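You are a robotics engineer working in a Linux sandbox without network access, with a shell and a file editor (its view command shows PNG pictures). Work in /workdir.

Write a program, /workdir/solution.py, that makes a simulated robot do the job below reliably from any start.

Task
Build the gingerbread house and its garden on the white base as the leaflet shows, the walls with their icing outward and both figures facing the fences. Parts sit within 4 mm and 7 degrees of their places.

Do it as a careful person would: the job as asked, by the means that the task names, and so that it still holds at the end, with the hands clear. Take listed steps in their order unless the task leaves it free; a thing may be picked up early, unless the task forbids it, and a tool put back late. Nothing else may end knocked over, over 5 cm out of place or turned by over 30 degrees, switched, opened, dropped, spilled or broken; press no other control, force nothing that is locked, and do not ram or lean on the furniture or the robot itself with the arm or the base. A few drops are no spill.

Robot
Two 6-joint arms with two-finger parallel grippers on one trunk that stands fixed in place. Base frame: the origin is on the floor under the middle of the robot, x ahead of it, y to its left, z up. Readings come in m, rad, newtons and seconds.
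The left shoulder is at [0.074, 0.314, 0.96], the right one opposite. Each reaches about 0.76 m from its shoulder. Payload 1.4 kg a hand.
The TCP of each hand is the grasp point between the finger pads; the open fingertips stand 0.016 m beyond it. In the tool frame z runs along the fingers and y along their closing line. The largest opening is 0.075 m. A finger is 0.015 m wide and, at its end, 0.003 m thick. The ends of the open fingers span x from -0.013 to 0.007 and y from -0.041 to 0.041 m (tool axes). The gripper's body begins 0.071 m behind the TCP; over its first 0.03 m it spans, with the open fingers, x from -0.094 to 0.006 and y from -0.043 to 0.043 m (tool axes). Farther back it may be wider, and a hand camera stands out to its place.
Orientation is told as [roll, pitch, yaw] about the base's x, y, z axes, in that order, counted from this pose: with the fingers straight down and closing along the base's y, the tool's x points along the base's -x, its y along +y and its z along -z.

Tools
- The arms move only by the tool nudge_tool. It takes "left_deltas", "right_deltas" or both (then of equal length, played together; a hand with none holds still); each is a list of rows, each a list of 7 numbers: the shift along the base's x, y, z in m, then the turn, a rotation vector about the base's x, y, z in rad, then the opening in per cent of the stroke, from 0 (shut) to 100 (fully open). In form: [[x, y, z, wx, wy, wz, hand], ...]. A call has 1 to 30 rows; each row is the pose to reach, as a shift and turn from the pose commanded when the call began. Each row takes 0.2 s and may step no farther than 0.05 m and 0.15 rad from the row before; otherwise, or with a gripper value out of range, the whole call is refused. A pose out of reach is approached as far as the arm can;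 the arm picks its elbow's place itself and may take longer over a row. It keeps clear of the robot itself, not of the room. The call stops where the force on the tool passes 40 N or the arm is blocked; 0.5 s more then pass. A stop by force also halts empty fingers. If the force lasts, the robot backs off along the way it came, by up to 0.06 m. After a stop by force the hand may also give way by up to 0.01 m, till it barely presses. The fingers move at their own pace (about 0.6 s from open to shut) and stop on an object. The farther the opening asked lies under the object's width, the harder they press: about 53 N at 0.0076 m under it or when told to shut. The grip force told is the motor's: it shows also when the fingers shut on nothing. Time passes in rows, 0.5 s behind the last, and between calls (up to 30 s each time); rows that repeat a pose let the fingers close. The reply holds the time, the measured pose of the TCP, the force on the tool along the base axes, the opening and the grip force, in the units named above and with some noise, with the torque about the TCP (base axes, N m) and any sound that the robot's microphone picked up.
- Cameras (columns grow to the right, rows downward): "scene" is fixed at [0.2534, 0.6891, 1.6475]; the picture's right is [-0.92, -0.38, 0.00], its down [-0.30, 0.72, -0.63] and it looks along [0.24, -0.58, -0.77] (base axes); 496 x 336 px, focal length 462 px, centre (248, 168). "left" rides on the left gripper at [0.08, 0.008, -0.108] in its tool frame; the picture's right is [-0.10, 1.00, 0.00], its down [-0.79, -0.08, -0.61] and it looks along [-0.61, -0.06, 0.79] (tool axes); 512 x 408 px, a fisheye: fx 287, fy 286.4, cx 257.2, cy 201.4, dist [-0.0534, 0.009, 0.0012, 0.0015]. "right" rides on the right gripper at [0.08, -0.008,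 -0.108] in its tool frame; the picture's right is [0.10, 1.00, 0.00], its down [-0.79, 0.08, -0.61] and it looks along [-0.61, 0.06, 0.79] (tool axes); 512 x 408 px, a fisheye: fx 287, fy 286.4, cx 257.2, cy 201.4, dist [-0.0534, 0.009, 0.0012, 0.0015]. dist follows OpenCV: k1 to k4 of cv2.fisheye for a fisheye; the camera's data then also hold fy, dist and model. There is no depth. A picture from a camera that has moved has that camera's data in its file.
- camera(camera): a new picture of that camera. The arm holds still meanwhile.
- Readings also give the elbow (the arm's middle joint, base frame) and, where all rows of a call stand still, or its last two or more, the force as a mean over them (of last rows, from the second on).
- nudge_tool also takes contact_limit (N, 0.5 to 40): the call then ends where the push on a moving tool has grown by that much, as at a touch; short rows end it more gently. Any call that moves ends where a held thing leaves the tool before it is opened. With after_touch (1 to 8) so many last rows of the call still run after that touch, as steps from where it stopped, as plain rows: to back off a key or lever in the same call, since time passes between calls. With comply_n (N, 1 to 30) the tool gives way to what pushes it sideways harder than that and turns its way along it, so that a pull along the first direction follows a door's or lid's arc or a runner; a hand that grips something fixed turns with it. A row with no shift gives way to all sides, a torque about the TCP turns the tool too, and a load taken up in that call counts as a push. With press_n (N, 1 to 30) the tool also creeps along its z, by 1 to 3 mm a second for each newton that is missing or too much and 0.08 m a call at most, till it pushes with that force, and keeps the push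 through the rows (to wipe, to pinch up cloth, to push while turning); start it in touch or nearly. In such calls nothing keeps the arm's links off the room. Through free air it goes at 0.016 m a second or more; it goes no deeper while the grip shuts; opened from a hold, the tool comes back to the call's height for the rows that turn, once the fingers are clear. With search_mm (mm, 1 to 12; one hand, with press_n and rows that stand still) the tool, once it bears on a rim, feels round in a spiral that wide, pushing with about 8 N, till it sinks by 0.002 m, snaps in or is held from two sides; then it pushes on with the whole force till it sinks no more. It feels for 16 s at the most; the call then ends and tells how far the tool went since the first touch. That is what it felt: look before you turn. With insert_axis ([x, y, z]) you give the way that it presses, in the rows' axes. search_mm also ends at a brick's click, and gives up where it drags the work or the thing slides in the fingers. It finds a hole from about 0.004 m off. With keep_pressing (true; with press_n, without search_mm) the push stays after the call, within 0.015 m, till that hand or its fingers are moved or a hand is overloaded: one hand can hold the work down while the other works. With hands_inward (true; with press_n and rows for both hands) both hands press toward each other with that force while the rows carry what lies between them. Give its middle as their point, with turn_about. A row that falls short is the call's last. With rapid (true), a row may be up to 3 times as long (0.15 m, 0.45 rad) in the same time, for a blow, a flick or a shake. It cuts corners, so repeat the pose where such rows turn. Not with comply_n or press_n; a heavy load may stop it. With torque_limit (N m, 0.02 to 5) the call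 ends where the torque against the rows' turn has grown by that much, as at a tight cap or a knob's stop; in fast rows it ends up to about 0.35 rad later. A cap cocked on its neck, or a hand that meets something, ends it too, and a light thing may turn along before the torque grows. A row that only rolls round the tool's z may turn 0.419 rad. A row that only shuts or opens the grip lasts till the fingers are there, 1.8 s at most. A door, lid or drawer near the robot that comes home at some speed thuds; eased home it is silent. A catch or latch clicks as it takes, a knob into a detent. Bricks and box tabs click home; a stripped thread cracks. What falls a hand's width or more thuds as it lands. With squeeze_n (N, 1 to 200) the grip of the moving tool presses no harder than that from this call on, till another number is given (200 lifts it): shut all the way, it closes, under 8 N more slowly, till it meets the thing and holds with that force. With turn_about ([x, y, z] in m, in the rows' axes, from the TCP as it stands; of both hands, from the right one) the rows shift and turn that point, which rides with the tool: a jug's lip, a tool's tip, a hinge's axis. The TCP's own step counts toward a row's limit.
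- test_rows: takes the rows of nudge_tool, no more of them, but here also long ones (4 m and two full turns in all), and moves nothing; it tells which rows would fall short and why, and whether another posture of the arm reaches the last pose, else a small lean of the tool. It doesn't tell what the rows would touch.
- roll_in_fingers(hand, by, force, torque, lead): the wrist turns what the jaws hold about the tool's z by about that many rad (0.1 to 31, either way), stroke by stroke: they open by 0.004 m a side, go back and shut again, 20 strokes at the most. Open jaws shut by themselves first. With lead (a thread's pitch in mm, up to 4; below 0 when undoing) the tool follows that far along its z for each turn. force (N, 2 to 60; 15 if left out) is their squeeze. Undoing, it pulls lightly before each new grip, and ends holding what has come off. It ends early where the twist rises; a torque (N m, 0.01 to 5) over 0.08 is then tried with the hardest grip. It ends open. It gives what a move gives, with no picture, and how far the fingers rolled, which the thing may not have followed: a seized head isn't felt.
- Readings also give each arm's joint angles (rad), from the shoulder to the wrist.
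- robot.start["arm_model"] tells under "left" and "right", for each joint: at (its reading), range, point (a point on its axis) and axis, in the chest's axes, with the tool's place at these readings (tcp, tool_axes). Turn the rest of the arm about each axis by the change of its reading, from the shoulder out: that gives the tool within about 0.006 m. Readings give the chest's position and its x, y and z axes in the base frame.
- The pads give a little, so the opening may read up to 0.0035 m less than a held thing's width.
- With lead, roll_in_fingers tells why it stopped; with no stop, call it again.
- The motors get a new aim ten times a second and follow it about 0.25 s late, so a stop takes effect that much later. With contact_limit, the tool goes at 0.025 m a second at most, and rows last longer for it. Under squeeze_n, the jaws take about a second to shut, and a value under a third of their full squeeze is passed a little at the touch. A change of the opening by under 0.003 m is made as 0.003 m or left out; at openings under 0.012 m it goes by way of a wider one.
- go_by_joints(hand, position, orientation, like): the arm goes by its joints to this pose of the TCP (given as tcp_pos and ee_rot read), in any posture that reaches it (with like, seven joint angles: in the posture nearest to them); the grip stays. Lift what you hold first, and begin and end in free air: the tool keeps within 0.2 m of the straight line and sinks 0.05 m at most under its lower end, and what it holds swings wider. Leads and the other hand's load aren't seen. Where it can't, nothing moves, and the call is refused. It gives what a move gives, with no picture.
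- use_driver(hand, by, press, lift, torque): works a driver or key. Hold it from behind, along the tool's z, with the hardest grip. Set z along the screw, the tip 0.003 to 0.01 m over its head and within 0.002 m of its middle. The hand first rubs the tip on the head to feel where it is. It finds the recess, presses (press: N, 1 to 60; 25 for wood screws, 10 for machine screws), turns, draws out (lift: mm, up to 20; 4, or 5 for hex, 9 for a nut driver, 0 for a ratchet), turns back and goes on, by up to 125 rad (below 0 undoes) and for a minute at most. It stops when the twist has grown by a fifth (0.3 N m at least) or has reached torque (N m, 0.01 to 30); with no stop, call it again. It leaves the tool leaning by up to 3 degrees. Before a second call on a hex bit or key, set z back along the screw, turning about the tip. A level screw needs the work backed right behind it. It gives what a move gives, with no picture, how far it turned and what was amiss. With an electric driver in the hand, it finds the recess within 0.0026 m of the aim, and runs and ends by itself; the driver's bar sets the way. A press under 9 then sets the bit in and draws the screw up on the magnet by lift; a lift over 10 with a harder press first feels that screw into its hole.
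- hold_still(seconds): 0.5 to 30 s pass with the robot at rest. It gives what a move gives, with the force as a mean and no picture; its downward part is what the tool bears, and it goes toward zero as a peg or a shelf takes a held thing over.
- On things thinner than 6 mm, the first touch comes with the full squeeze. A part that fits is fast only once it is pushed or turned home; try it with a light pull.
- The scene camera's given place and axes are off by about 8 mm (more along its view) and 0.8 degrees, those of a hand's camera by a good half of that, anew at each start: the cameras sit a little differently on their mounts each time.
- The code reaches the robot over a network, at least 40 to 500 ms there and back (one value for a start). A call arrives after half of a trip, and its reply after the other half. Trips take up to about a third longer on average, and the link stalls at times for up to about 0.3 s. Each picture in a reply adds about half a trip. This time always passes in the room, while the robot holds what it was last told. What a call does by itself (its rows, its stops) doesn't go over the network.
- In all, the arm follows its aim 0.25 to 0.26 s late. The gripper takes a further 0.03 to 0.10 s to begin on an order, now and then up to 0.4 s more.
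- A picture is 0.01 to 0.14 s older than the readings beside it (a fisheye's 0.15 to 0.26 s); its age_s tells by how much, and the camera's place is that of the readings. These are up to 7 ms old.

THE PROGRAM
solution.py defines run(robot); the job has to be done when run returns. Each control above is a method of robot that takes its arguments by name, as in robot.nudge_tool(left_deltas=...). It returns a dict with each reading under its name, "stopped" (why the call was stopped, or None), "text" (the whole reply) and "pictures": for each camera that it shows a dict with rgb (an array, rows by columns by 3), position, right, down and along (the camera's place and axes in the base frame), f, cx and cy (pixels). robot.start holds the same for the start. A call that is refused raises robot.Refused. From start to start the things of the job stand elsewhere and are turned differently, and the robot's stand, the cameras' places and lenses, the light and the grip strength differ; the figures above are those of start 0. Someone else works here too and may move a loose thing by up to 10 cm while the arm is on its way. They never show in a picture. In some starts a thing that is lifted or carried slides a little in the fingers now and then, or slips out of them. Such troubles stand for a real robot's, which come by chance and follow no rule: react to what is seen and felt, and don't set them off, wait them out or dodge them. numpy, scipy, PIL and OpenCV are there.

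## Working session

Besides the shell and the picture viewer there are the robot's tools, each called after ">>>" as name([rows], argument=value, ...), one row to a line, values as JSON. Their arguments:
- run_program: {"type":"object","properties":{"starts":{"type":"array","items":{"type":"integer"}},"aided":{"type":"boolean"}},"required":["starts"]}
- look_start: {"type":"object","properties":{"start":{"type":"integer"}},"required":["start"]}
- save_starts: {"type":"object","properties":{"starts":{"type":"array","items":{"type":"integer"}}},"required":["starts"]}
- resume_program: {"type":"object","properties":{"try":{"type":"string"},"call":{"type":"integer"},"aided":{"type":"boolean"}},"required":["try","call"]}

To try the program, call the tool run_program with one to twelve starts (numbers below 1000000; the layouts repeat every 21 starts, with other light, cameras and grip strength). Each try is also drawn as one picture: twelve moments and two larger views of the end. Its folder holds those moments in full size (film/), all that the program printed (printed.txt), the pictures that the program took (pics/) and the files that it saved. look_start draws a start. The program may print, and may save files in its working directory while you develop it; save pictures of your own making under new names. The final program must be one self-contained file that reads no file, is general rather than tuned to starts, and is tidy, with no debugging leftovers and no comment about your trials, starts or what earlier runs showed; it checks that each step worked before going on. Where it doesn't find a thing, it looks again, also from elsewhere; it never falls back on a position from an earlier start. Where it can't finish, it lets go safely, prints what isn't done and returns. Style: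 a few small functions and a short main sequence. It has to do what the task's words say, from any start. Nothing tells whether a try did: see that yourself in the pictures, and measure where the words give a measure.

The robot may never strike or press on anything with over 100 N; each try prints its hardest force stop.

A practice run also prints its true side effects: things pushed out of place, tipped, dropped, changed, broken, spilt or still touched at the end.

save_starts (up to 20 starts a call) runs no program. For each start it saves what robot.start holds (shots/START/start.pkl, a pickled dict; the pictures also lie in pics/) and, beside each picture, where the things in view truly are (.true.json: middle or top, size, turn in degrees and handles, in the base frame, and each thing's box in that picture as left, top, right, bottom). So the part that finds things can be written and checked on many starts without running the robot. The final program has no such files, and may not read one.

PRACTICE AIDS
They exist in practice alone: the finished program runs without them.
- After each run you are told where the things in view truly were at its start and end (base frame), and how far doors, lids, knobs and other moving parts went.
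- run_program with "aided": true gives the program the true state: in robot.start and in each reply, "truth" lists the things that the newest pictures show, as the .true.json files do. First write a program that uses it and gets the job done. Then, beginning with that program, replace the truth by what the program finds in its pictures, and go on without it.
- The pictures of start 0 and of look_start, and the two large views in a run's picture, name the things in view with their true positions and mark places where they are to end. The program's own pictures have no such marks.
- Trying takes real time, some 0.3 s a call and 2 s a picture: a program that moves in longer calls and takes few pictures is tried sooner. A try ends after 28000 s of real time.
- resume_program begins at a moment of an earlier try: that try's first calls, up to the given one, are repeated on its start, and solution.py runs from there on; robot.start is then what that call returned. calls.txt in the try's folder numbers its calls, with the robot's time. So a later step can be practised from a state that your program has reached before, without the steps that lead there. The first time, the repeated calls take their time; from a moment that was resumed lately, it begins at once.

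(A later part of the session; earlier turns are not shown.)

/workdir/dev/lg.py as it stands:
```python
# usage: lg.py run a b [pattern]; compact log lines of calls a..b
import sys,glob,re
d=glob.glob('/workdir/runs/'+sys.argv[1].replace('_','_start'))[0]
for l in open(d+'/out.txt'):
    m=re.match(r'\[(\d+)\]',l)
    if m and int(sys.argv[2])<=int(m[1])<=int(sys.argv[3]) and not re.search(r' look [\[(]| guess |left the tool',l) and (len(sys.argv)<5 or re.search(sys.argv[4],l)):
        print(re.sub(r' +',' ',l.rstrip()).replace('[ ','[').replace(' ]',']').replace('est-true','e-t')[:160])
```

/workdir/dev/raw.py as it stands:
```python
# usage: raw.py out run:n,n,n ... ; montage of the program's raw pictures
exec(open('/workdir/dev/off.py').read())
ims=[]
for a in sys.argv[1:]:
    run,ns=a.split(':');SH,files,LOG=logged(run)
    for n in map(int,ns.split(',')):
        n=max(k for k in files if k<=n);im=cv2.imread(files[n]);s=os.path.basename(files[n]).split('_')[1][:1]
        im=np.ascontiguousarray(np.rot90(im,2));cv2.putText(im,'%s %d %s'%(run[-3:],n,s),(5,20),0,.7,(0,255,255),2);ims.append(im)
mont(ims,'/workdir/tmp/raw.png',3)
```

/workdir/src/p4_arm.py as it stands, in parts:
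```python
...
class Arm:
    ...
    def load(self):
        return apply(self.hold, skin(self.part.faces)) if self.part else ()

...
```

```bash
cd /workdir; python3 dev/lg.py 042_269 320 520 | grep -v cage | cut -c1-150
```

```text
[321] rest 0.66 [0.7 -0.3 1.] [-0. -0.5 0.2] | e-t [-9.9 -1.8 0.6] yaw -1.2 tilt 0/0
[326] pinch 50.4 > 29.5 mm 6.5 N 0.9 s
[327] lifted 29.5 mm 6.8 N
[332] hold 0.37 0.51 6.2 N [-0.8 0.8 -1.9] [0.2 4. -0.1] | e-t [-7.8 -3.3 -1.6] yaw -1.3 tilt 4/0
[332] stance 0.2 > 0.0 lean 0
[338] hold 0.47 6.7 N [-2. 0.9 -1.8] [0.2 4.5 -0.1] | e-t [-8.6 -3.6 -1.4] yaw -0.8 tilt 1/4
[338] hover [-2.4 0.2 4.6] [0. 0.7 0.]
[338] stance 0.0 > 0.0 lean 0
[341] hold 0.32 0.46 6.5 N [-4.2 1. -2.8] [0.5 8.6 -0.6] | e-t [-9.7 -3. -2.7] yaw -1.2 tilt 4/4
[341] hover [-3.6 -1.1 3.3] [0.1 4.1 -0.4]
[341] stance 0.0 > 0.0 lean 0
[344] hold 0.45 0.42 6.6 N [-4.1 1. -2.6] [0.5 8.4 -0.6] | e-t [-9. -3.7 -2.5] yaw -1.6 tilt 0/9
[344] hover [-0.4 1.3 5.5] [0.3 -0.2 0.3]
[345] home [1.7 1.9 -0.6] [0.3 -1. 0.1]
[349] placed 0.25 off 0.28 [-0.7 0.5 -1.8] [-0.1 -0.7 -0.3] | e-t [-13.6 -3.3 -1.8] yaw -1.1 tilt 1/0
[355] placed 0.72 off 0.99 [4.1 0.4 0.7] [-0.2 -0.7 0.1] | e-t [-8.9 -3. 0.6] yaw -1.1 tilt 1/0
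[355] CHECKPOINT put real 1711 cpu 186 clock 921
[355] chimney [0. 0. 25.] r c3.3 tilt 36 camdn lean 0/0 open 50/50 to [35. 0.]
[360] rest 0.40 [-0.3 0.1 0.1] [0.1 0. 0.1] | e-t [-8.9 -3.1 0.8] yaw -0.9 tilt 1/0
[367] pinch 49.6 > 29.5 mm 10.3 N 1.6 s
[368] lifted 29.5 mm 10.6 N
[373] hold 0.31 0.44 11.0 N [3. 1. -3.9] [0.1 -8.8 0.] | e-t [-9.5 -2.9 0.2] yaw -0.3 tilt 9/1
[373] stance 0.1 > inf lean None
[373] MISHAP the chimney has shifted in the fingers
[373] CHECKPOINT put real 1759 cpu 194 clock 959
[373] chimney [1. -1. 29.] r c6.3 tilt 27 camdn lean 0/0 open 49/49 to [-20. -128.]
[378] hold 0.65 10.7 N [3.1 0.9 -3.4] [0.1 -9.6 -0.] | e-t [-11.5 -0.6 1.] yaw -0.1 tilt 1/10
[378] stance 0.0 > 0.0 lean 0
[382] hold 0.51 0.45 10.2 N [1.5 0.9 -1.] [-0. -6.8 0.] | e-t [-10.2 -0.3 3.2] yaw -0.7 tilt 3/11
[382] hover [-2.2 -2.4 7.2] [-0.3 3. 0.]
[382] stance 0.0 > 0.0 lean 0
[385] hold 0.47 10.8 N [2.1 0.9 -3.4] [-0.1 -8.9 -0.] | e-t [-10.9 -0.1 0.6] yaw 0.2 tilt 2/8
[385] hover [-0.7 -0.7 2.6] [-0.1 -2. -0.1]
[385] stance 0.0 > 0.0 lean 0
[391] hold 0.49 10.8 N [2.2 0.9 -3.5] [-0.1 -8.8 -0.] | e-t [-10.6 0.5 0.7] yaw -0.0 tilt 0/10
[391] hover [-0.5 -2.2 4.7] [-0.2 0.1 -0.3]
[392] home [0.4 -1.1 2.3] [0. -0.1 -0.3]
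[396] placed 0.72 off 0.59 [-0.1 -2.3 0.3] [0.2 -0.3 -0.8] | e-t [-11.2 -1. 0.3] yaw -0.7 tilt 0/0
[396] CHECKPOINT put real 1839 cpu 207 clock 1012
[396] chimney [0. 0. 25.] l c3.6 tilt 36 camdn lean 0/0 open 50/50 to [35. 0.]
[402] rest 0.67 [-0.4 -2.1 0.9] [0.1 0.1 -0.9] | e-t [-10.7 -1.2 0.9] yaw -0.7 tilt 0/0
[408] pinch 49.8 > 29.5 mm 11.3 N 1.6 s
[409] lifted 29.5 mm 11.0 N
[414] hold 0.47 0.60 11.2 N [-1.7 -0.1 1.4] [-0.2 0.3 0.1] | e-t [-11.7 -3.6 1.3] yaw 0.1 tilt 1/0
[414] stance 0.1 > 0.3 lean 0
[419] hold 0.41 0.48 10.8 N [-0.8 -0.1 1.9] [-0.2 -1.7 0.] | e-t [-11.7 -4.2 1.6] yaw -0.8 tilt 2/0
[419] hover [1.5 1. 5.7] [-0. -2.2 0.2]
[420] home [3. 0.5 2.7] [-0.1 -2.4 0.2]
[424] placed 0.53 off 0.79 [2.7 0.6 1.2] [0. 0.4 0.1] | e-t [-10.4 -3.3 1.2] yaw -0.8 tilt 0/0
[429] placed 0.56 off 1.42 [5.7 1.2 0.6] [0.4 -0.5 0.4] | e-t [-8.1 -2.7 0.6] yaw -0.7 tilt 1/0
[429] CHECKPOINT put real 1937 cpu 222 clock 1098
[429] chimney [0. 0. 25.] r c3.5 tilt 36 camdn lean 0/0 open 50/50 to [35. 0.]
[434] rest 0.35 [-0.8 -0.2 -0.2] [-0.1 -0. 0.] | e-t [-8.4 -2.9 0.4] yaw -0.5 tilt 1/0
[439] pinch 49.6 > 29.5 mm 10.8 N 1.6 s
[440] lifted 29.5 mm 10.4 N
[445] hold 0.50 0.54 11.2 N [-2.2 1. 0.9] [0.1 2.3 -0.1] | e-t [-10.5 -3.2 -0.6] yaw -0.2 tilt 3/1
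[445] stance 0.2 > 0.3 lean 0
[450] hold 0.47 10.8 N [-1.8 1. 0.8] [0.2 2.5 -0.1] | e-t [-9.5 -2.7 -0.5] yaw 0.2 tilt 0/1
[450] hover [-1.8 -0.3 4.5] [-0.1 0.4 0.1]
[451] home [0.7 0. -0.2] [0.1 -0. 0.]
[455] placed 0.43 off 0.29 [1.1 0.2 0.4] [-0. 0. 0.5] | e-t [-8.8 -3.1 0.4] yaw -0.4 tilt 0/0
[455] CHECKPOINT put real 2002 cpu 230 clock 1149
[455] forked tree [0. 12. 54.] r c3.1 tilt 20 camup lean 0/0 open 27/27 to [40. -114.]
[461] rest 0.67 [0.2 -0.7 -0.] [0. 0.3 0.] | e-t [-10. -1.5 -0.] yaw -0.6 tilt 0/0
[465] pinch 27.0 > 6.7 mm 3.8 N 1.0 s
[466] lifted 6.7 mm 3.2 N
[473] hold 0.68 0.68 3.3 N [-0.7 -0.6 1.9] [0.7 0. -0.2] | e-t [-9.6 -2.4 1.2] yaw -0.1 tilt 0/0
[473] stance 0.0 > 0.0 lean 0.0
[477] hold 0.70 3.9 N [-0.7 -0.8 3.4] [0.4 0.1 -0.1] | e-t [-10.7 -2.2 1.6] yaw 0.2 tilt 0/1
[477] hover [1.5 0.8 21.6] [-0.4 -0. -0.1]
[477] stance 0.0 > 0.0 lean 0.0
[480] hold 0.73 2.8 N [-0.6 -0.4 2.] [0.7 -0.1 -0.2] | e-t [-9.6 -2.7 1.] yaw -0.5 tilt 0/0
[480] hover [0.6 0. 19.] [0.2 -0.2 0.2]
[481] stir [-1.2 0.1 2.] [0.1 0.1 0.1]
[481] stir [-1.2 0.1 2.] [0.1 0.1 0.1]
[483] hold 0.53 0.56 4.2 N [-0.7 0. 2.] [1. -0.1 -0.3] | e-t [-9.2 -2.7 0.9] yaw -0.6 tilt 0/0
[483] down [1.2 0.2 0.9] [0.4 -0. 0.1]
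[484] home [-0.5 -0.1 1.] [0.4 0.1 0.]
[488] placed 0.62 off 0.20 [0.2 0.3 0.7] [0.4 0.3 -0.1] | e-t [-8.6 -3.2 0.7] yaw -0.8 tilt 1/0
[488] CHECKPOINT put real 2126 cpu 246 clock 1228
[488] pointed tree [0. -18. 53.] r c7.2 tilt 39 camdn lean 0/0 open 27/27 to [40. -114.]
[495] rest 0.72 [0.2 0.5 0.2] [-0. 0.3 -0.1] | e-t [-11.1 -0.2 -0.] yaw -0.8 tilt 0/0
[499] pinch 27.0 > 6.7 mm 3.8 N 1.0 s
[500] lifted 6.7 mm 3.8 N
[506] hold 0.76 0.76 3.6 N [-1.2 -3.1 2.] [0. 0.3 0.] | e-t [-9.1 -3.6 1.1] yaw -0.5 tilt 1/0
[506] stance 4.0 > inf lean None
[506] MISHAP the pointed tree has shifted in the fingers
[506] CHECKPOINT put real 2210 cpu 264 clock 1287
[506] pointed tree [1. -15. 51.] r c10.4 tilt 39 camdn lean 0/0 open 26/26 to [-90. 52.]
[508] REFUSED it found no way there; nothing moved [51.3 52.2 152.4 51.2 142.9 -40.5]
[510] REFUSED it found no way there; nothing moved [51.3 52.1 152.3 51.2 142.9 -40.4]
[511] REFUSED it found no way there; nothing moved [51.3 52.1 152.3 51.2 142.9 -40.4]
[514] hold 0.42 0.50 8.3 N [-0.9 -5.2 3.1] [-0.2 0.2 -0.] | e-t [-10.2 -1.8 1.8] yaw 3.5 tilt 9/11
[514] stance 0.0 > 0.0 lean 0.0
[516] MISHAP the pointed tree is lost
```

```bash
cd /workdir; grep -E '^\[(50[0-9]|51[0-6])\]' runs/042_start269/out.txt | cut -c1-330; sed -n '500,517p' runs/042_start269/calls.txt; python3 dev/raw.py 042_269:505,506,513,514; ls runs/042_start269; cat dev/harness.py
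```

```text
[500]   lifted 6.7 mm 3.8 N  
[506]   look [180 182] [345 401]  
[506]   hold 0.76 0.76 3.6 N [-1.2 -3.1  2. ] [0.  0.3 0. ] | est-true [-9.1 -3.6  1.1] yaw -0.5 tilt 1/0
[506]   stance 4.0 > inf lean None
[506] MISHAP the pointed tree has shifted in the fingers
[506] CHECKPOINT put real 2210 cpu 264 clock 1287
[506] pointed tree [  1. -15.  51.] r c10.4 tilt 39 camdn lean 0/0 open 26/26 to [-90.  52.]
[508] REFUSED it found no way there; nothing moved [ 51.3  52.2 152.4  51.2 142.9 -40.5]
[510] REFUSED it found no way there; nothing moved [ 51.3  52.1 152.3  51.2 142.9 -40.4]
[511] REFUSED it found no way there; nothing moved [ 51.3  52.1 152.3  51.2 142.9 -40.4]
[514]   look [414 423] [733 951]  
[514]   hold 0.42 0.50 8.3 N [-0.9 -5.2  3.1] [-0.2  0.2 -0. ] | est-true [-10.2  -1.8   1.8] yaw 3.5 tilt 9/11
[514]   stance 0.0 > 0.0 lean 0.0
[515] STOPPED stopped in row 13 (right hand): the held thing left the tool; the commanded pose is now the measured one
[516] MISHAP the pointed tree is lost
500 1270.8 s nudge_tool
501 1277.7 s nudge_tool
502 1280.0 s nudge_tool
503 1280.8 s go_by_joints
504 1287.2 s nudge_tool
505 1287.2 s camera
506 1287.3 s camera
507 1299.0 s nudge_tool
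508 1299.8 s nudge_tool
509 1306.3 s nudge_tool
510 1306.4 s camera
511 1306.5 s camera
512 1313.9 s nudge_tool
513 1314.7 s go_by_joints
514 1315.5 s nudge_tool
515 1318.6 s nudge_tool
516 1324.5 s nudge_tool
517 1328.8 s nudge_tool
calls.txt
ck_109.pkl
ck_142.pkl
ck_176.pkl
ck_227.pkl
ck_254.pkl
ck_27.pkl
ck_286.pkl
ck_315.pkl
ck_355.pkl
ck_373.pkl
ck_39.pkl
ck_396.pkl
ck_429.pkl
ck_455.pkl
ck_488.pkl
ck_506.pkl
ck_642.pkl
ck_71.pkl
film
film.png
log.pkl
out.txt
pics
printed.txt
solution.py
# dev harness: appended to the sources; logs, checkpoints, overlays
import pickle,time,sys,os,traceback,json
np.set_printoptions(precision=1,suppress=True,linewidth=220)
class Spy:
    def __init__(s,robot,n=0): s.robot=robot;s.start=robot.start;s.Refused=robot.Refused;s.n=n;s.truth={};s.truths=[];s.log=[]
    def __getattr__(s,k):
        f=getattr(s.robot,k)
        def g(**kw):
            s.n+=1;r=f(**kw)
            if k=='camera': s.truth=r.get('truth');s.truths.append(s.truth)
            else: s.log.append((s.n,kw,{a:b for a,b in r.items() if a not in('pictures','truth')}))
            if r.get('stopped'): say('STOPPED',r['stopped'])
            return r
        return g
OUT=None;SPY=None;T0=time.time()
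def say(*a):
    print('[%d]'%SPY.n,*a,file=OUT,flush=True)
def six(t): return '%s %s'%(t[:3,3]*1e3,rotvec(t)/DEG)
NAMES={'roof':'roof panel','forked tree':'forked','pointed tree':'pointed'}
def note(tag,t=None,part=None):
    e=''
    if part is not None:
        P=outline_points(part.faces);c=at(part.pose,(P.min(0)+P.max(0))/2);tr=truth(NAMES.get(part.name,part.name),c)
        if tr: e='| est-true %s yaw %.1f tilt %.0f/%s'%((c-tr['centre'])*1e3,(np.degrees(np.arctan2(part.pose[1,0],part.pose[0,0]))-tr['yaw']+45)%90-45,np.degrees(np.arccos(min(1,part.pose[2,2]))),tr['tilt'])
    say(' ',tag,six(t) if t is not None else '',e)
def truth(name,near):
    tr=SPY.truth;tr=tr.get('things',tr) if isinstance(tr,dict) else tr
    c=[t for t in tr or [] if name in t['name']]
    return min(c,key=lambda t:np.linalg.norm(np.array(t['centre'])-near)) if c else None
def strip(scene):
    for a in scene.arms: a.robot=None;a.reply={k:v for k,v in a.reply.items() if k not in('pictures','truth')}
class Pk(pickle.Pickler):
    def persistent_id(s,o):
        if isinstance(o,type) and o.__name__ in('Arm','Scene','Seat','Body','View','Face') and globals().get(o.__name__) is o: return 'c'+o.__name__
        if isinstance(o,Spy): return 'spy'
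        if isinstance(o,list):
            for k,v in dict(SHAPES,board=BOARD,base=BASE,table=TABLE).items():
                if o is v: return 'f'+k
class Un(pickle.Unpickler):
    def persistent_load(s,p): return SPY if p=='spy' else globals()[p[1:]] if p[0]=='c' else dict(SHAPES,board=BOARD,base=BASE,table=TABLE)[p[1:]]
def checkpoint(scene,tag):
    for a in scene.arms: a.reply={k:v for k,v in a.reply.items() if k not in('pictures','truth')}
    with open('ck_%d.pkl'%SPY.n,'wb') as f: Pk(f).dump(scene)
    say('CHECKPOINT',tag,'real %.0f cpu %.0f clock %.0f'%(time.time()-T0,time.process_time(),max(a.reply['clock'] for a in scene.arms)))
def restore(f):
    scene=Un(open(f,'rb')).load()
    for b in scene.parts+[scene.board,scene.base]: b.points=outline_points(b.faces);b.mishaps=getattr(b,'mishaps',0);b.foot=b.points[b.points[:,2]<1*MM]
    for a in scene.arms:
        if not hasattr(a,'friction'): a.friction,a.droop=np.array([5, 15, 10, 9, 9.5, 8]) * 1e-3, np.array([0, -3.5, -6, 0, 0, 0]) * 1e-3
    return scene
SHOTS=[]
_fit=fit
def fit(views,bodies,masks,freedoms,reaches=(14,4)):
    r=_fit(views,bodies,masks,freedoms,reaches)
    for v in views:
        if not hasattr(v,'n'): v.n=SPY.n
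        SHOTS.append((v.n,v.pose.copy(),[(b.name,b.pose.copy()) for b in bodies+masks],[m.pose.copy() for m in v.masks],{b.name:a for b,a in r[1].items() if b.name in('base','board')}))
    return r
def begin(robot,n=0):
    global OUT,SPY
    OUT=open('out.txt','w');SPY=Spy(robot,n);return SPY
def finish():
    pickle.dump((SHOTS,SPY.log),open('log.pkl','wb'));say('END real %.0f cpu %.0f'%(time.time()-T0,time.process_time()))
def desc(l):
    if l.source is None: l=l._replace(source=l.target)
    g=l.grip;return str((at(g,Z*PAD)*1e3).round())+' %s c%.1f tilt%3d cam%s lean %d/%d open %d/%d to %s'%(l.arm.name[0],l.cost,np.degrees(np.arccos(-g[2,2])),'dn' if g[2,0]<0 else 'up',round(l.source.lean/DEG),round(l.target.lean/DEG),l.source.opening/MM,l.target.opening/MM,(l.target.seat.place[:2,3]*1e3).round())
def score(robot):
    # true errors of the parts against the base, from the newest truths
    robot.camera(camera='scene');L=[t.get('things',t) if isinstance(t,dict) else t for t in SPY.truths[::-1] if t]
    b=next((x for t in L for x in t if 'house base' in x['name']),None)
    if not b: return
    B=pose(np.array(b['centre'])-Z*0.011,Z*(b['yaw']+90)*DEG);out=''
    for name,c in [('gable',(84.5,0,63)),('gable',(-14.5,0,63)),('wall',(35,44.5,40)),('wall',(35,-44.5,40)),('roof',(35,38.2,101.7)),('roof',(35,-38.2,101.7)),('chimney',(35,0,136)),('forked',(40,-114,48)),('pointed',(40,-114,54.8)),('figure',(-45,-114,43)),('figure',(0,112,43)),('stick',(-85,120,43)),('fence',(-90,52,27.8)),('fence',(-90,-52,27.8))]:
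        e=next((e for t in L for e in [sorted(((at(inv(B),x['centre'])*1e3-c,x) for x in t if name in x['name']),key=lambda e:np.linalg.norm(e[0]))] if e and np.linalg.norm(e[0][0])<25),None)
        out+=' %s %s'%(name[:3],'MISSING' if not e else '%.1f/%d'%(np.linalg.norm(e[0][0]),max(abs((e[0][1]['yaw']-b['yaw']+45)%90-45)*(name!='stick'),abs(e[0][1]['tilt']-40*(name=='roof')))))
    say('SCORE',out,'base moved %.1f'%(1e3*np.linalg.norm(np.array(b['centre'])-[x for t in L for x in t if 'house base' in x['name']][-1]['centre'])))
```

View /workdir/tmp/raw.png

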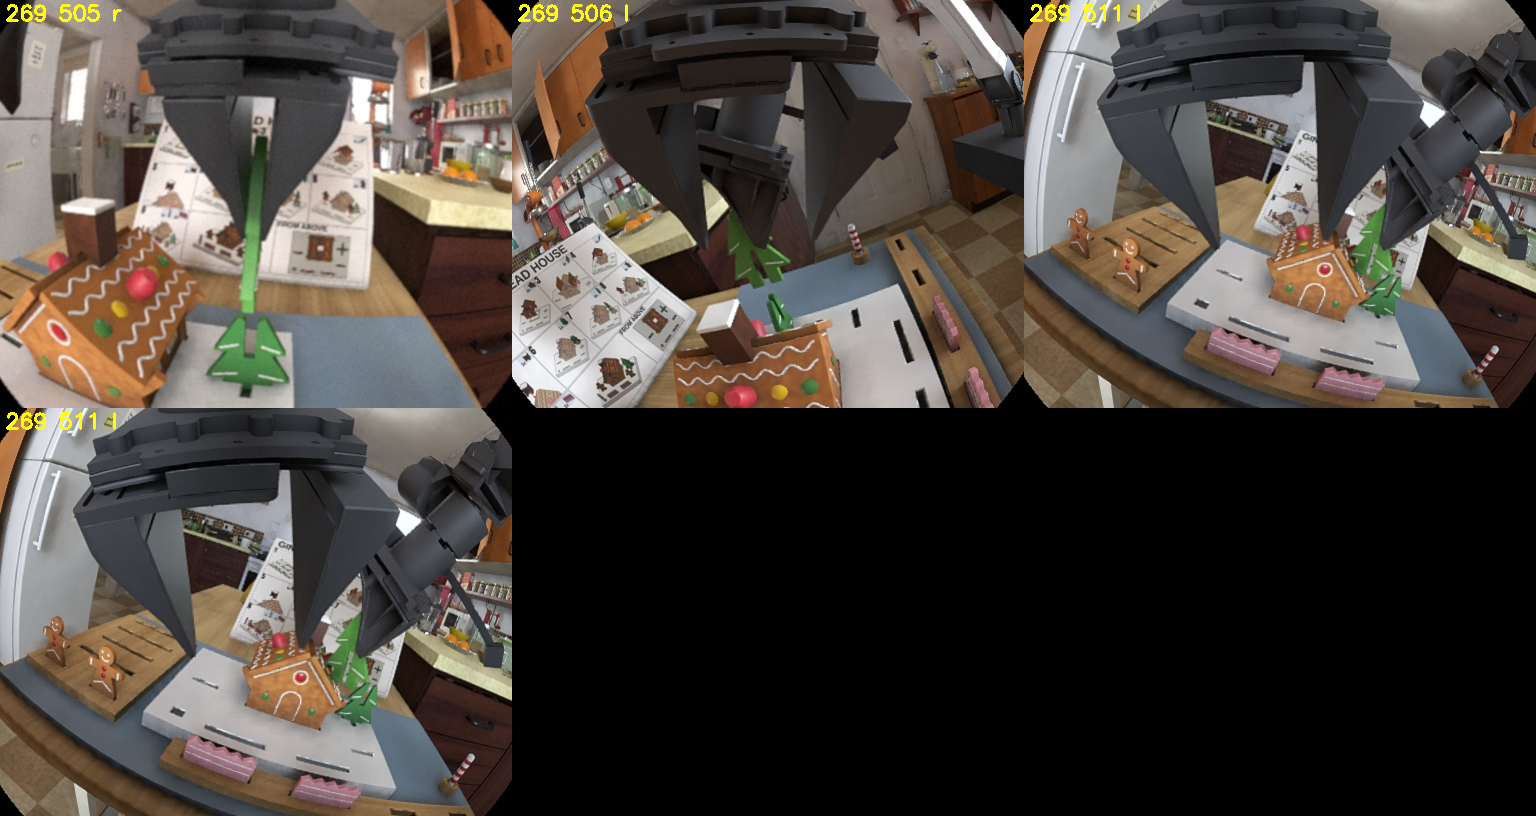

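```bash
cd /workdir; cat > tmp/c1.py <<'E'
import pickle,sys,glob,numpy as np
np.set_printoptions(precision=3,suppress=True,linewidth=200)
d=glob.glob('/workdir/runs/'+sys.argv[1].replace('_','_start'))[0]
SH,LOG=pickle.load(open(d+'/log.pkl','rb'))
for n,kw,r in LOG:
    if int(sys.argv[2])<=n<=int(sys.argv[3]):
        k=[a for a in kw if 'deltas' in a]
        h=k[0][:-7] if k else kw['hand']
        print(n,h,len(kw[k[0]]) if k else 'pin',np.array(kw[k[0]][-1]) if k else '', 'tcp',r[h+'_tcp_pos'],'q',r[h+'_joint angles'],'F',r[h+'_wrist_force'],r[h+'_grip_force'])
        t=r['text'].split('\n')[0]; print('   ',t[:400])
E
python3 tmp/c1.py 042_269 500 516
```

```text
500 right 7 [ 0.    -0.     0.038 -0.004 -0.001  0.002  8.667] tcp [0.3789, -0.2882, 0.8465] q [-0.183, 0.374, 0.0, 1.974, 0.937, 0.904, -1.836] F [1.4, 0.1, -0.3] 3.8
    clock: 1270.8
501 right 30 [ 0.135  0.143  0.096 -0.105 -0.01  -1.387  8.667] tcp [0.5096, -0.1481, 0.9426] q [0.374, 0.429, 0.0, 1.515, 0.616, 1.726, 0.075] F [-3.6, -1.5, -1.2] 3.3
    clock: 1277.7
502 right 9 [ 0.022  0.034 -0.02   0.1   -0.091 -0.156  8.667] tcp [0.5334, -0.1124, 0.9217] q [0.435, 0.506, 0.0, 1.529, 0.438, 1.822, 0.291] F [-2.6, -1.0, -1.6] 4.0
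    clock: 1280.0
503 right pin  tcp [0.5336, -0.1129, 0.9216] q [0.433, 0.506, 0.0, 1.529, 0.438, 1.822, 0.291] F [-1.3, -0.3, -0.8] 3.6
    clock: 1280.8
504 left 24 [ 0.242 -0.472 -0.007 -0.175 -0.847 -1.404 66.   ] tcp [0.4831, 0.0297, 0.9825] q [0.536, 0.335, 0.0, 1.595, 0.457, 1.279, -0.834] F [2.0, -1.3, 1.1] 0.1
    clock: 1287.2
507 right 30 [-0.116  0.144 -0.057 -0.013 -0.014  1.572  8.667] tcp [0.4892, -0.0509, 0.907] q [0.513, 0.522, 0.0, 1.524, 0.513, 1.429, -0.405] F [-1.7, -5.9, 2.7] 8.3
    clock: 1299.0
509 right 9 [-0.061  0.083 -0.042  0.138  0.027  0.696  8.667] tcp [0.4891, -0.0507, 0.9072] q [0.513, 0.522, 0.0, 1.524, 0.513, 1.428, -0.405] F [0.8, -4.0, 3.4] 8.3
    clock: 1299.8
512 left 24 [-0.184  0.031 -0.05  -0.714  0.553  1.454 66.   ] tcp [0.2989, 0.0619, 0.9334] q [0.86, -0.22, 0.0, 2.36, 0.328, 1.953, 1.08] F [1.2, -2.4, -1.1] 0.0
    clock: 1306.3
515 right 21 [-0.064  0.089 -0.061  0.15   0.029  0.709  8.667] tcp [0.3996, 0.0538, 0.8294] q [0.668, 0.752, 0.0, 1.456, 0.588, 0.956, -0.927] F [-0.1, 0.3, 0.0] 1.0
    clock: 1313.9
516 right pin  tcp [0.3994, 0.054, 0.8295] q [0.67, 0.752, 0.0, 1.456, 0.59, 0.956, -0.927] F [0.0, 0.1, 0.0] 1.1
    clock: 1314.7
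```

```bash
cd /workdir; cat > tmp/c2.py <<'E'
import pickle,sys,glob,numpy as np
np.set_printoptions(precision=3,suppress=True,linewidth=200)
d=glob.glob('/workdir/runs/'+sys.argv[1].replace('_','_start'))[0]
SH,LOG=pickle.load(open(d+'/log.pkl','rb'))
for n,kw,r in LOG:
    if n in map(int,sys.argv[2].split(',')):
        print(n,r['text'][:1500]); print({k:v for k,v in r.items() if 'left' in k})
E
python3 tmp/c2.py 042_269 507,509; python3 tmp/c2.py 042_262 303 | head -20;  grep -c REFUSED runs/042_*/out.txt
```

```text
507 clock: 1299.0
left_tcp_pos: [0.4829, 0.03, 0.9821]
left_ee_rot: [0.485, -0.663, -1.657]
left_wrist_force: [1.6, -0.8, 0.9]
left_torque: [0.03, 0.01, 0.0]
left_opening: 0.0493
left_grip_force: 0.1
left_joint angles: [0.536, 0.335, 0.0, 1.597, 0.457, 1.279, -0.836]
left_elbow: [0.1521, 0.2459, 1.2092]
right_tcp_pos: [0.4892, -0.0509, 0.907]
right_ee_rot: [-0.131, -0.587, 1.0]
right_wrist_force: [-1.7, -5.9, 2.7]
right_torque: [-0.13, -0.14, -0.11]
right_opening: 0.0076
right_grip_force: 8.3
right_joint angles: [0.513, 0.522, 0.0, 1.524, 0.513, 1.429, -0.405]
right_elbow: [0.192, -0.226, 1.1889]
right hand out of reach, approached as far as the arm can: row 17 (row 17: the arm would meet the other arm; short by 0.007 m and 0.07 rad)
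right joints allow a turn about the tool's z of: [2.443, 0.0]
chest position: [-0.0001, -0.0, 0.9598]
chest axes: [[1.0, 0.0, 0.0], [0.0, 1.0, 0.0001], [0.0, -0.0001, 1.0]]
{'left_tcp_pos': [0.4829, 0.03, 0.9821], 'left_ee_rot': [0.485, -0.663, -1.657], 'left_wrist_force': [1.6, -0.8, 0.9], 'left_torque': [0.03, 0.01, 0.0], 'left_opening': 0.0493, 'left_grip_force': 0.1, 'left_joint angles': [0.536, 0.335, 0.0, 1.597, 0.457, 1.279, -0.836], 'left_elbow': [0.1521, 0.2459, 1.2092]}
509 clock: 1299.8
left_tcp_pos: [0.4829, 0.03, 0.982]
left_ee_rot: [0.484, -0.663, -1.656]
left_wrist_force: [0.6, -0.4, 1.5]
left_torque: [0.03, 0.02, -0.03]
left_opening: 0.0493
left_grip_force: 0.1
left_joint angles: [0.536, 0.335, 0.0, 1.597, 0.457, 1.279, -0.836]
left_elbow: [0.1521, 0.2459, 1.2092]
right_tcp_pos: [0.4891, -0.0507, 0.9072]
right_ee_rot: [-0.131, -0.587, 1.0]
right_wrist_force: [0.8, -4.0, 3.4]
right_torque: [-0.17, -0.11, -0.2]
right_opening: 0.0076
right_grip_force: 8.3
right_joint angles: [0.513, 0.522, 0.0, 1.524, 0.513, 1.428, -0.405]
right_elbow: [0.192, -0.226, 1.1889]
right hand out of reach, approached as far as the arm can: row 1 (row 1: the arm would meet the other arm; short by 0.02 m and 0.122 rad)
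right joints allow a turn about the tool's z of: [2.443, 0.0]
chest position: [-0.0001, -0.0, 0.9598]
chest axes: [[1.0, 0.0, 0.0], [0.0, 1.0, 0.0001], [0.0, -0.0001, 1.0]]
{'left_tcp_pos': [0.4829, 0.03, 0.982], 'left_ee_rot': [0.484, -0.663, -1.656], 'left_wrist_force': [0.6, -0.4, 1.5], 'left_torque': [0.03, 0.02, -0.03], 'left_opening': 0.0493, 'left_grip_force': 0.1, 'left_joint angles': [0.536, 0.335, 0.0, 1.597, 0.457, 1.279, -0.836], 'left_elbow': [0.1521, 0.2459, 1.2092]}
303 clock: 877.2
left_tcp_pos: [0.518, 0.1857, 0.8478]
left_ee_rot: [-0.049, -0.428, 1.613]
left_wrist_force: [0.3, 0.5, -1.9]
left_torque: [-0.06, -0.04, -0.02]
left_opening: 0.0067
left_grip_force: 3.6
left_joint angles: [0.307, 0.923, 0.0, 1.0, 1.323, 1.988, 1.932]
left_elbow: [0.28, 0.2299, 1.119]
left hand out of reach, approached as far as the arm can: row 23 (row 23: the arm would meet the other arm; short by 0.009 m and 0.07 rad)
right_tcp_pos: [0.4463, 0.162, 0.8746]
right_ee_rot: [0.146, -0.728, 0.117]
right_wrist_force: [0.3, -0.4, 0.2]
right_torque: [-0.01, -0.01, 0.05]
right_opening: 0.0207
right_grip_force: 0.0
right_joint angles: [0.941, 0.956, 0.0, 0.96, 0.581, 1.965, 0.635]
right_elbow: [0.199, -0.11, 1.1121]
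left joints allow a turn about the tool's z of: [0.0, 0.0]
chest position: [0.0001, -0.0, 0.9599]
runs/042_start252/out.txt:0
runs/042_start254/out.txt:0
runs/042_start256/out.txt:0
runs/042_start257/out.txt:0
runs/042_start261/out.txt:0
runs/042_start262/out.txt:5
runs/042_start264/out.txt:0
runs/042_start265/out.txt:0
runs/042_start267/out.txt:0
runs/042_start268/out.txt:0
runs/042_start269/out.txt:3
runs/042_start271/out.txt:0
```

```bash
cd /workdir; python3 dev/lg.py 042_256 228 330 | grep -v cage | cut -c1-150;  python3 dev/lg.py 042_256 550 615 | grep -v cage | cut -c1-150
```

```text
[230] hold 0.67 0.67 2.9 N [-3.2 -1.6 -0.4] [0.2 0.2 0.1] | e-t [-8.2 -10.5 0.2] yaw -3.3 tilt 40/40
[230] stance 0.3 > 0.4 lean 0
[236] hold 0.69 3.4 N [-3.3 -1.6 -0.3] [0.2 -0. -0.4] | e-t [-8.1 -10.4 -0.2] yaw -1.0 tilt 40/40
[236] hover [-1.3 -0.1 0.1] [-0.4 -0.2 -0.2]
[236] stance 0.4 > 0.4 lean 0
[242] hold 0.69 2.7 N [-3.2 -1.5 -0.2] [-0. -0.3 -1.] | e-t [-8.3 -10.7 -0.] yaw -1.3 tilt 40/40
[242] hover [-1.4 -0.5 0.] [-0.4 0. -0.3]
[242] stance 0.4 > 0.6 lean 0
[248] hold 0.71 3.5 N [-3. -1.3 -0.3] [0. -0.4 -1.1] | e-t [-8. -10.8 0.3] yaw -1.0 tilt 40/40
[248] hover [-2.1 -0.8 0.2] [-0.4 0. 0.]
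[248] stance 0.6 > 0.9 lean 0
[252] hold 0.67 3.3 N [-3.3 -1.6 -0.2] [-0. -0.5 -1.1] | e-t [-8.8 -9.8 0.7] yaw -0.9 tilt 40/40
[252] hover [0.1 -4.1 5.8] [0.1 -0.3 -0.1]
[253] home [1.8 -1.7 4.2] [0.3 -0.6 -0.3]
[257] placed 0.79 off 0.53 [2. -0.8 0.2] [-0.6 0. 0.2] | e-t [-8.7 -10.8 0.3] yaw -1.9 tilt 41/40
[257] CHECKPOINT put real 1161 cpu 128 clock 680
[257] roof [0. 0. 18.] r c3.0 tilt 3 camdn lean 0/0 open 40/40 to [35. -30.]
[263] rest 0.94 [-0.2 -0.3 -0.6] [-0.1 0.5 0.1] | e-t [-14.5 -9.4 -1.1] yaw -1.5 tilt 0/0
[268] pinch 40.0 > 18.9 mm 3.5 N 1.1 s
[269] lifted 18.9 mm 3.5 N
[275] hold 0.96 3.5 N [0.4 -1.8 1.2] [-0.9 -0.1 0.4] | e-t [-8.8 -9.3 -1.1] yaw -1.6 tilt 38/39
[275] stance 0.0 > 0.0 lean 0
[279] hold 0.92 3.6 N [0.5 -1.7 1.5] [-0.9 -0.1 0.4] | e-t [-8.4 -8.8 -1.] yaw -1.8 tilt 40/40
[279] hover [0.2 1.7 4.2] [0. -0.2 0.3]
[280] home [1.9 0.1 0.9] [0.1 -0.4 0.4]
[284] placed 0.91 off 0.12 [0.2 0.3 -0.3] [0.2 0.1 -0.] | e-t [-9.3 -9.3 -0.4] yaw -1.8 tilt 40/40
[284] CHECKPOINT put real 1256 cpu 134 clock 742
[284] chimney [0. 0. 25.] r c3.8 tilt 31 camdn lean 0/0 open 50/50 to [35. 0.]
[290] rest 0.79 [1.1 0.6 0.3] [-0.2 0.2 0.1] | e-t [-15.4 -5.5 0.3] yaw -1.0 tilt 1/0
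[293] pinch 50.2 > 29.5 mm 10.3 N 1.7 s
[294] lifted 29.5 mm 11.1 N
[300] hold 0.58 0.58 10.6 N [0.2 -0.3 -0.1] [-0. -1.6 -0.] | e-t [-10.1 -9.4 -0.1] yaw -1.6 tilt 2/0
[300] stance 0.2 > 0.2 lean 0
[304] hold 0.36 0.42 10.5 N [-0.1 -0.3 -2.8] [0. 0.5 -0.] | e-t [-11.2 -9.5 -2.4] yaw -1.1 tilt 2/2
[304] hover [-0.7 0.8 2.6] [0.1 2.4 -0.2]
[304] stance 0.2 > 0.0 lean 0
[310] hold 0.34 0.48 10.4 N [1.5 -0.4 -2.3] [0.2 -8. 0.] | e-t [-9.9 -9.1 -2.5] yaw -1.7 tilt 9/1
[310] hover [2.8 0.3 4.8] [0.2 -8.7 0.2]
[310] stance 0.0 > 0.0 lean 0
[314] hold 0.43 0.48 10.6 N [1.1 -0.3 -2.5] [0.2 -8. 0.] | e-t [-9.3 -9.7 -2.8] yaw -1.1 tilt 0/8
[314] hover [1.1 1. 4.2] [0.1 -0.1 -0.2]
[315] home [-1.8 -0.8 2.9] [-0.3 0.6 -0.2]
[319] placed 0.25 off 0.43 [1.5 0.3 -0.8] [-0.2 0.6 -0.7] | e-t [-14. -9.9 -0.8] yaw -2.6 tilt 1/0
[324] placed 0.66 off 0.88 [-3.5 0.4 0.7] [-0.3 0.2 -0.2] | e-t [-8.8 -10.7 0.7] yaw -2.1 tilt 0/0
[324] CHECKPOINT put real 1472 cpu 157 clock 850
[324] chimney [0. 0. 25.] r c3.5 tilt 31 camdn lean 0/0 open 50/50 to [35. 0.]
[329] rest 0.46 [0.7 0. 0.1] [0.1 0. 0.3] | e-t [-9.1 -10.6 0.7] yaw -1.8 tilt 0/0
[550] hold 0.47 0.49 4.0 N [-0.2 -0.7 1.1] [-0.4 0.1 -0.1] | e-t [-10.2 -5.6 -0.] yaw -1.9 tilt 1/0
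[550] hover [1.2 -0.1 18.2] [-0.5 0.2 -0.1]
[551] stir [1.9 -0.1 12.5] [-0.3 0. -0.2]
[552] stir [0.1 -0.3 5.4] [-0.5 0.3 -0.3]
[554] hold 0.50 3.7 N [-0.2 -0.5 0.7] [-0.4 0.3 -0.1] | e-t [-9.7 -5.8 0.] yaw -2.0 tilt 1/0
[554] down [0.3 0.5 5.3] [-0.6 0.4 -0.2]
[555] home [-0.1 -0.6 0.6] [-0.5 0.4 -0.2]
[559] placed 0.49 off 0.29 [0.1 1.1 0.1] [0.1 1.1 0.] | e-t [-9.8 -5.6 -0.1] yaw -1.7 tilt 1/0
[559] CHECKPOINT put real 2261 cpu 272 clock 1397
[559] AUDIT
[564] placed 0.83 off 1.02 [3.8 -0.7 -1.1] [-0.2 0.4 0.1] | e-t [-6.4 -9.8 -0.8] yaw -2.0 tilt 40/40
[570] placed 0.81 off 0.81 [2.7 -1.1 -1.3] [-0.5 0.2 -0.3] | e-t [-6.5 -10.3 -0.7] yaw -2.3 tilt 40/40
[570] roof [0. 0. 18.] l c3.0 tilt 3 camdn lean 0/0 open 40/40 to [35. 30.]
[576] rest 0.92 [0.4 0.7 -0.3] [0.3 -0.2 0.4] | e-t [-6.3 -9.5 -1.3] yaw -1.9 tilt 40/40
[582] pinch 40.0 > 18.9 mm 4.4 N 1.0 s
[583] lifted 18.6 mm 4.1 N
[588] hold 0.94 4.3 N [1.4 -0.8 1.] [2.4 -0.3 -0.1] | e-t [-6.1 -9.2 -1.] yaw -1.7 tilt 37/37
[588] stance 0.0 > 0.0 lean 0
[592] hold 0.93 3.8 N [1.5 -0.6 0.8] [2.8 -0.2 -0.1] | e-t [-6.7 -10.1 -1.2] yaw -2.0 tilt 39/40
[592] hover [0.2 -1.8 3.7] [0.7 0.2 -0.1]
[593] home [1.3 0.1 1.5] [0.6 -0.2 -0.2]
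[597] placed 0.93 off 0.36 [1. -0.4 -1.] [-0.1 0.3 -0.] | e-t [-6. -9.9 -0.8] yaw -2.1 tilt 40/40
[597] CHECKPOINT put real 2377 cpu 283 clock 1498
[602] placed 0.80 off 0.56 [1.6 1.1 -0.9] [0.1 0.2 -0.1] | e-t [-8.7 -9.3 -0.3] yaw -1.0 tilt 40/40
[607] placed 0.11 off 1.32 [4.6 2.3 -0.3] [-0.4 0.2 -0.8] | e-t [-225.6 155.8 132.7] yaw -26.6 tilt 0/90
[612] placed 0.13 off 3.61 [-8.1 -11.3 0.6] [0.9 -1. -1.9] | e-t [-211.6 167.7 133.6] yaw -27.7 tilt 1/90
```

```bash
cd /workdir; python3 dev/lg.py 042_254 160 412 | grep -v -E 'cage|pinch|lifted|stir' | cut -c1-130
```

```text
[161] hold 0.50 0.53 3.7 N [-0.6 0.3 -0.2] [-0.1 0.5 -0.1] | e-t [-5.2 2.5 0.5] yaw 3.2 tilt 1/0
[161] stance 0.0 > 0.0 lean 0.0
[165] hold 0.49 4.0 N [0.6 2.5 1.] [1.5 -0.3 -0.5] | e-t [-6.3 1.4 1.4] yaw 2.7 tilt 2/1
[165] hover [2.6 3.4 15.5] [1.4 -0.9 -0.3]
[165] stance 0.0 > 0.2 lean 0.0
[168] hold 0.56 3.6 N [0.8 3.7 2.2] [2. -0.4 -0.7] | e-t [-6.7 -0.3 2.5] yaw 2.2 tilt 0/1
[168] hover [1.4 0.4 15.5] [0.4 -0.3 0.1]
[168] stance 0.2 > 0.2 lean 0.0
[171] hold 0.50 3.8 N [0.7 4.3 2.9] [2.2 -0.3 -0.9] | e-t [-7.1 -0. 3.2] yaw 1.8 tilt 0/1
[171] hover [0.7 1.2 15.2] [0.4 0.1 -0.2]
[175] hold 0.62 4.1 N [1.8 4.9 4.2] [2.2 -1.2 -0.8] | e-t [-7.6 -0.5 3.1] yaw 2.7 tilt 1/1
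[175] down [2.8 1.6 4.1] [0.4 -0.9 -0.3]
[176] home [1.9 0.7 3.2] [0.5 -0.9 -0.2]
[180] placed 0.49 off 0.40 [-0.4 0.8 1.1] [0.8 2.6 -0.7] | e-t [-6.4 1.6 1.1] yaw 2.4 tilt 3/0
[180] CHECKPOINT put real 979 cpu 121 clock 502
[180] wall [0. 0. 52.] r c3.2 tilt 20 camdn lean 0/0 open 27/27 to [35. -44.]
[186] rest 0.50 [-0.5 1.6 1.1] [0.6 0.3 -0.4] | e-t [-5. 0.8 1.1] yaw 2.7 tilt 1/0
[199] hold 0.50 0.54 4.0 N [0.3 -4. -5.4] [-1.4 0.1 -0.1] | e-t [10.2 8.8 -0.] yaw 3.1 tilt 1/1
[199] stance 0.0 > 0.0 lean 0.0
[205] hold 0.43 0.57 3.7 N [-1.9 1.7 -6.3] [-2.1 2.3 -0.8] | e-t [5.2 6.3 -0.1] yaw 2.6 tilt 3/0
[205] hover [-1.2 5. 18.9] [-0.9 2.3 -0.4]
[205] stance 0.0 > 0.0 lean 0.0
[211] hold 0.53 4.3 N [-1.9 5.7 -6.] [-1.4 2.3 -0.8] | e-t [1.9 6.9 0.3] yaw 3.0 tilt 1/3
[211] hover [-1.5 6.4 19.3] [1. 0.4 0.1]
[211] stance 0.0 > 0.0 lean 0.0
[217] hold 0.37 0.35 3.4 N [-1.9 7.1 -6.2] [-1.9 2.3 -0.8] | e-t [1.1 5.9 0.1] yaw 2.5 tilt 0/5
[217] hover [4. 5.3 19.1] [-0.1 0.1 0.6]
[217] stance 0.0 > 0.3 lean 0.0
[223] hold 0.42 0.42 4.1 N [-1.8 10.9 -5.5] [-0. 2.1 -0.7] | e-t [-1. 6.5 0.3] yaw 2.2 tilt 3/6
[223] hover [-1.5 9.4 19.3] [2.8 0.2 0.2]
[223] stance 0.3 > 0.5 lean 0.0
[231] hold 0.42 0.37 3.1 N [-1.6 13.1 -5.2] [2.6 2.1 -0.7] | e-t [-0.6 6.5 0.2] yaw 2.3 tilt 4/6
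[231] hover [0.8 9.7 18.3] [4. 0.1 0.4]
[231] stance 0.5 > 0.0 lean 0.0
[238] hold 0.46 3.8 N [-1.7 16.8 -4.] [4.9 2.1 -0.5] | e-t [-1.4 6.2 0.8] yaw 2.6 tilt 3/6
[238] hover [0.5 10.1 19.8] [3.4 0.5 0.6]
[238] stance 0.0 > 0.0 lean 0.0
[244] hold 0.39 0.45 3.7 N [-1.7 20. -3.] [6.9 2.1 -0.5] | e-t [-2.9 6.5 0.8] yaw 3.2 tilt 3/6
[244] hover [-0.1 10.8 18.9] [3.2 0.2 0.2]
[244] stance 0.0 > 0.0 lean 0.0
[250] hold 0.40 0.38 3.4 N [-1.6 22. -2.] [8.5 2.1 -0.4] | e-t [-2.4 6.3 1.5] yaw 2.4 tilt 3/6
[250] hover [-0.2 10.2 20.6] [3. 0.3 0.4]
[250] stance 0.0 > 0.0 lean 0.0
[256] hold 0.40 0.38 3.4 N [-1.6 24.8 -0.9] [10.8 2. -0.4] | e-t [-2.6 5.9 1.1] yaw 2.4 tilt 4/7
[256] hover [0.5 10.8 20.1] [3.7 0.2 0.4]
[256] stance 0.0 > 0.0 lean 0.0
[262] hold 0.42 0.38 4.1 N [-1.3 25.5 -0.1] [11.7 2. -0.3] | e-t [-2.2 6.3 1.6] yaw 2.2 tilt 2/7
[262] hover [1. 8.5 19.6] [2.2 0.1 0.2]
[266] MISHAP the wall does not go into its place
[266] CHECKPOINT put real 1611 cpu 166 clock 786
[266] wall [-0. -14. 56.] r c7.0 tilt 31 camdn lean 0/0 open 26/26 to [35. -44.]
[271] hold 0.26 0.33 3.5 N [-1.3 25.5 -0.1] [11.7 2. -0.3] | e-t [-1.5 0.6 1.1] yaw 3.0 tilt 0/3
[271] stance 0.0 > 0.0 lean 0.0
[279] hold 0.46 3.7 N [-1.5 28.2 0.6] [14.5 2.2 -0.3] | e-t [-2. 6.1 0.7] yaw 2.6 tilt 4/6
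[279] hover [-1.1 10.3 17.8] [4.1 0.7 0.5]
[279] stance 0.0 > 0.0 lean 0.0
[286] hold 0.44 0.57 3.5 N [-0.7 29.7 1.8] [18.1 1.1 0.5] | e-t [-0.7 7.4 0.8] yaw 3.2 tilt 5/6
[286] hover [-1.5 9.6 15.9] [5. -0.3 1.2]
[286] stance 0.0 > 0.5 lean 0.0
[293] hold 0.42 0.41 3.2 N [-0.6 31.6 3.] [20.2 1.1 0.4] | e-t [1. 7.4 0.4] yaw 3.1 tilt 3/6
[293] hover [-1.2 6.8 17.5] [2.9 0.6 0.1]
[293] stance 0.5 > 0.5 lean 0.0
[299] hold 0.38 0.38 3.7 N [-0.5 33.8 3.8] [22.1 1.1 0.5] | e-t [0.3 7.4 -0.1] yaw 3.2 tilt 3/6
[299] hover [-1.1 7.6 16.] [3.1 0.6 0.2]
[299] stance 0.5 > 0.9 lean -3
[306] hold 0.43 0.39 3.2 N [-0.5 36.5 6.5] [25.1 1. 0.6] | e-t [0.2 7.6 0.9] yaw 3.1 tilt 5/7
[306] hover [-1.1 8.2 18.] [3.9 0.5 0.3]
[306] stance 0.9 > 1.8 lean -9
[313] hold 0.43 0.35 3.4 N [-0.2 39.3 9.6] [28.6 0.9 0.5] | e-t [0.2 6.7 0.7] yaw 2.8 tilt 10/12
[313] hover [-1.6 8.7 16.2] [4.6 0.5 0.6]
[313] stance 1.8 > 2.8 lean -9
[322] hold 0.50 3.9 N [-0.1 41.7 12.4] [32.3 0.8 0.6] | e-t [1.1 7.2 1.3] yaw 3.1 tilt 10/12
[322] hover [-2.3 6.8 17.8] [4.3 0.5 0.8]
[322] stance 2.8 > 4.8 lean -18
[329] hold 0.52 2.9 N [-0.2 44.3 16.2] [37.3 0.7 0.7] | e-t [3.9 6.9 0.5] yaw 1.6 tilt 19/21
[329] hover [1.5 4.4 21.3] [4.6 -0.2 2.1]
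[329] stance 4.8 > 8.3 lean -18
[333] MISHAP the wall does not go into its place
[333] CHECKPOINT put real 2036 cpu 203 clock 1009
[333] wall [-1. -14. 55.] r c14.1 tilt 57 camdn lean 0/0 open 26/26 to [52. -208.]
[338] hold 0.27 0.50 3.9 N [1.7 27.5 3.6] [21.9 -0.6 1.1] | e-t [16.7 10.5 0.8] yaw 4.3 tilt 14/14
[338] stance 0.0 > 0.0 lean 0
[343] hold 0.57 3.5 N [1.7 26.6 3.] [20.8 -0.5 1.1] | e-t [18. 10. 1.5] yaw 5.0 tilt 1/0
[343] hover [-2.5 -0.4 4.5] [-1.3 0.5 -0.]
[343] stance 0.0 > 0.0 lean 0
[348] hold 0.51 3.8 N [1.7 26.5 2.7] [19.9 -0.5 1.1] | e-t [18. 9.8 1.5] yaw 5.3 tilt 1/0
[348] hover [0. 0.1 2.5] [-0.7 -0. 0.2]
[348] stance 0.0 > 0.0 lean 0
[351] hold 0.56 4.0 N [1.7 26.1 3.3] [20.3 -0.5 1.2] | e-t [17. 9.8 2.3] yaw 5.1 tilt 1/1
[351] hover [0. 0.8 5.3] [0.6 -0.1 0.]
[352] home [-0.4 -0.7 2.8] [0.4 0.2 0.2]
[356] placed 0.69 off 0.87 [-3.2 -1. -0.2] [-0.2 -0.2 -1.2] | e-t [18.6 9.5 -0.2] yaw 2.9 tilt 0/0
[362] placed 0.80 off 0.86 [-3.1 -1. -0.] [0.2 -0.4 -1.3] | e-t [18.6 9.7 -0.] yaw 2.7 tilt 0/0
[362] CHECKPOINT put real 2136 cpu 218 clock 1084
[362] wall [0. -16. 52.] r c3.5 tilt 29 camdn lean 0/0 open 27/27 to [35. -44.]
[368] rest 0.64 [-0.2 -0.7 -0.3] [-0.1 0.2 0.1] | e-t [18.9 10.3 -0.3] yaw 2.8 tilt 0/0
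[378] hold 0.53 0.42 3.7 N [0.5 0.2 0.5] [0.5 0.3 -0.2] | e-t [10.2 9.2 -0.3] yaw 3.3 tilt 0/0
[378] stance 0.0 > 0.0 lean 0.0
[384] hold 0.56 3.6 N [0.2 0.3 0.4] [-0.5 0.4 -0.3] | e-t [10.1 8.9 -0.1] yaw 3.2 tilt 1/1
[384] hover [1.7 -1.2 19.9] [-1.3 0.1 0.1]
[384] stance 0.0 > 0.0 lean 0.0
[390] hold 0.54 3.7 N [0.1 -0.2 0.8] [-1.3 0.5 -0.4] | e-t [9.9 9.4 -0.1] yaw 2.6 tilt 1/1
[390] hover [-1.1 -1.6 20.9] [-1. 0.1 -0.5]
[390] stance 0.0 > 0.5 lean 0.0
[396] hold 0.52 2.9 N [-0.1 -1.2 0.2] [-2.4 0.7 -0.6] | e-t [9.7 9.2 -0.4] yaw 2.7 tilt 1/1
[396] hover [-1.5 -1.5 18.6] [-1.2 0.4 -0.4]
[396] stance 0.5 > 0.5 lean 0.0
[402] hold 0.56 3.7 N [-0.9 -0.7 0.1] [-2.4 1.2 -0.7] | e-t [9.7 8.8 -0.8] yaw 2.8 tilt 1/1
[402] hover [-1.1 -1.1 20.2] [-0.1 0.6 -0.2]
[405] hold 0.61 3.1 N [-1. -0.5 0.2] [-2. 1.3 -0.8] | e-t [9. 8.6 0.2] yaw 2.7 tilt 1/2
[405] down [-1.2 0.1 4.2] [0.5 0.8 -0.4]
[406] home [-0.7 -0.3 0.8] [0.2 0.7 -0.4]
[410] placed 0.54 off 0.05 [-0.2 0.2 -0.5] [0.1 0.4 -0.] | e-t [9.6 8.4 -0.5] yaw 3.0 tilt 0/0
[410] CHECKPOINT put real 2322 cpu 232 clock 1209
[410] wall [0. 0. 52.] r c4.2 tilt 29 camdn lean 0/-3 open 27/25 to [35. 44.]
```

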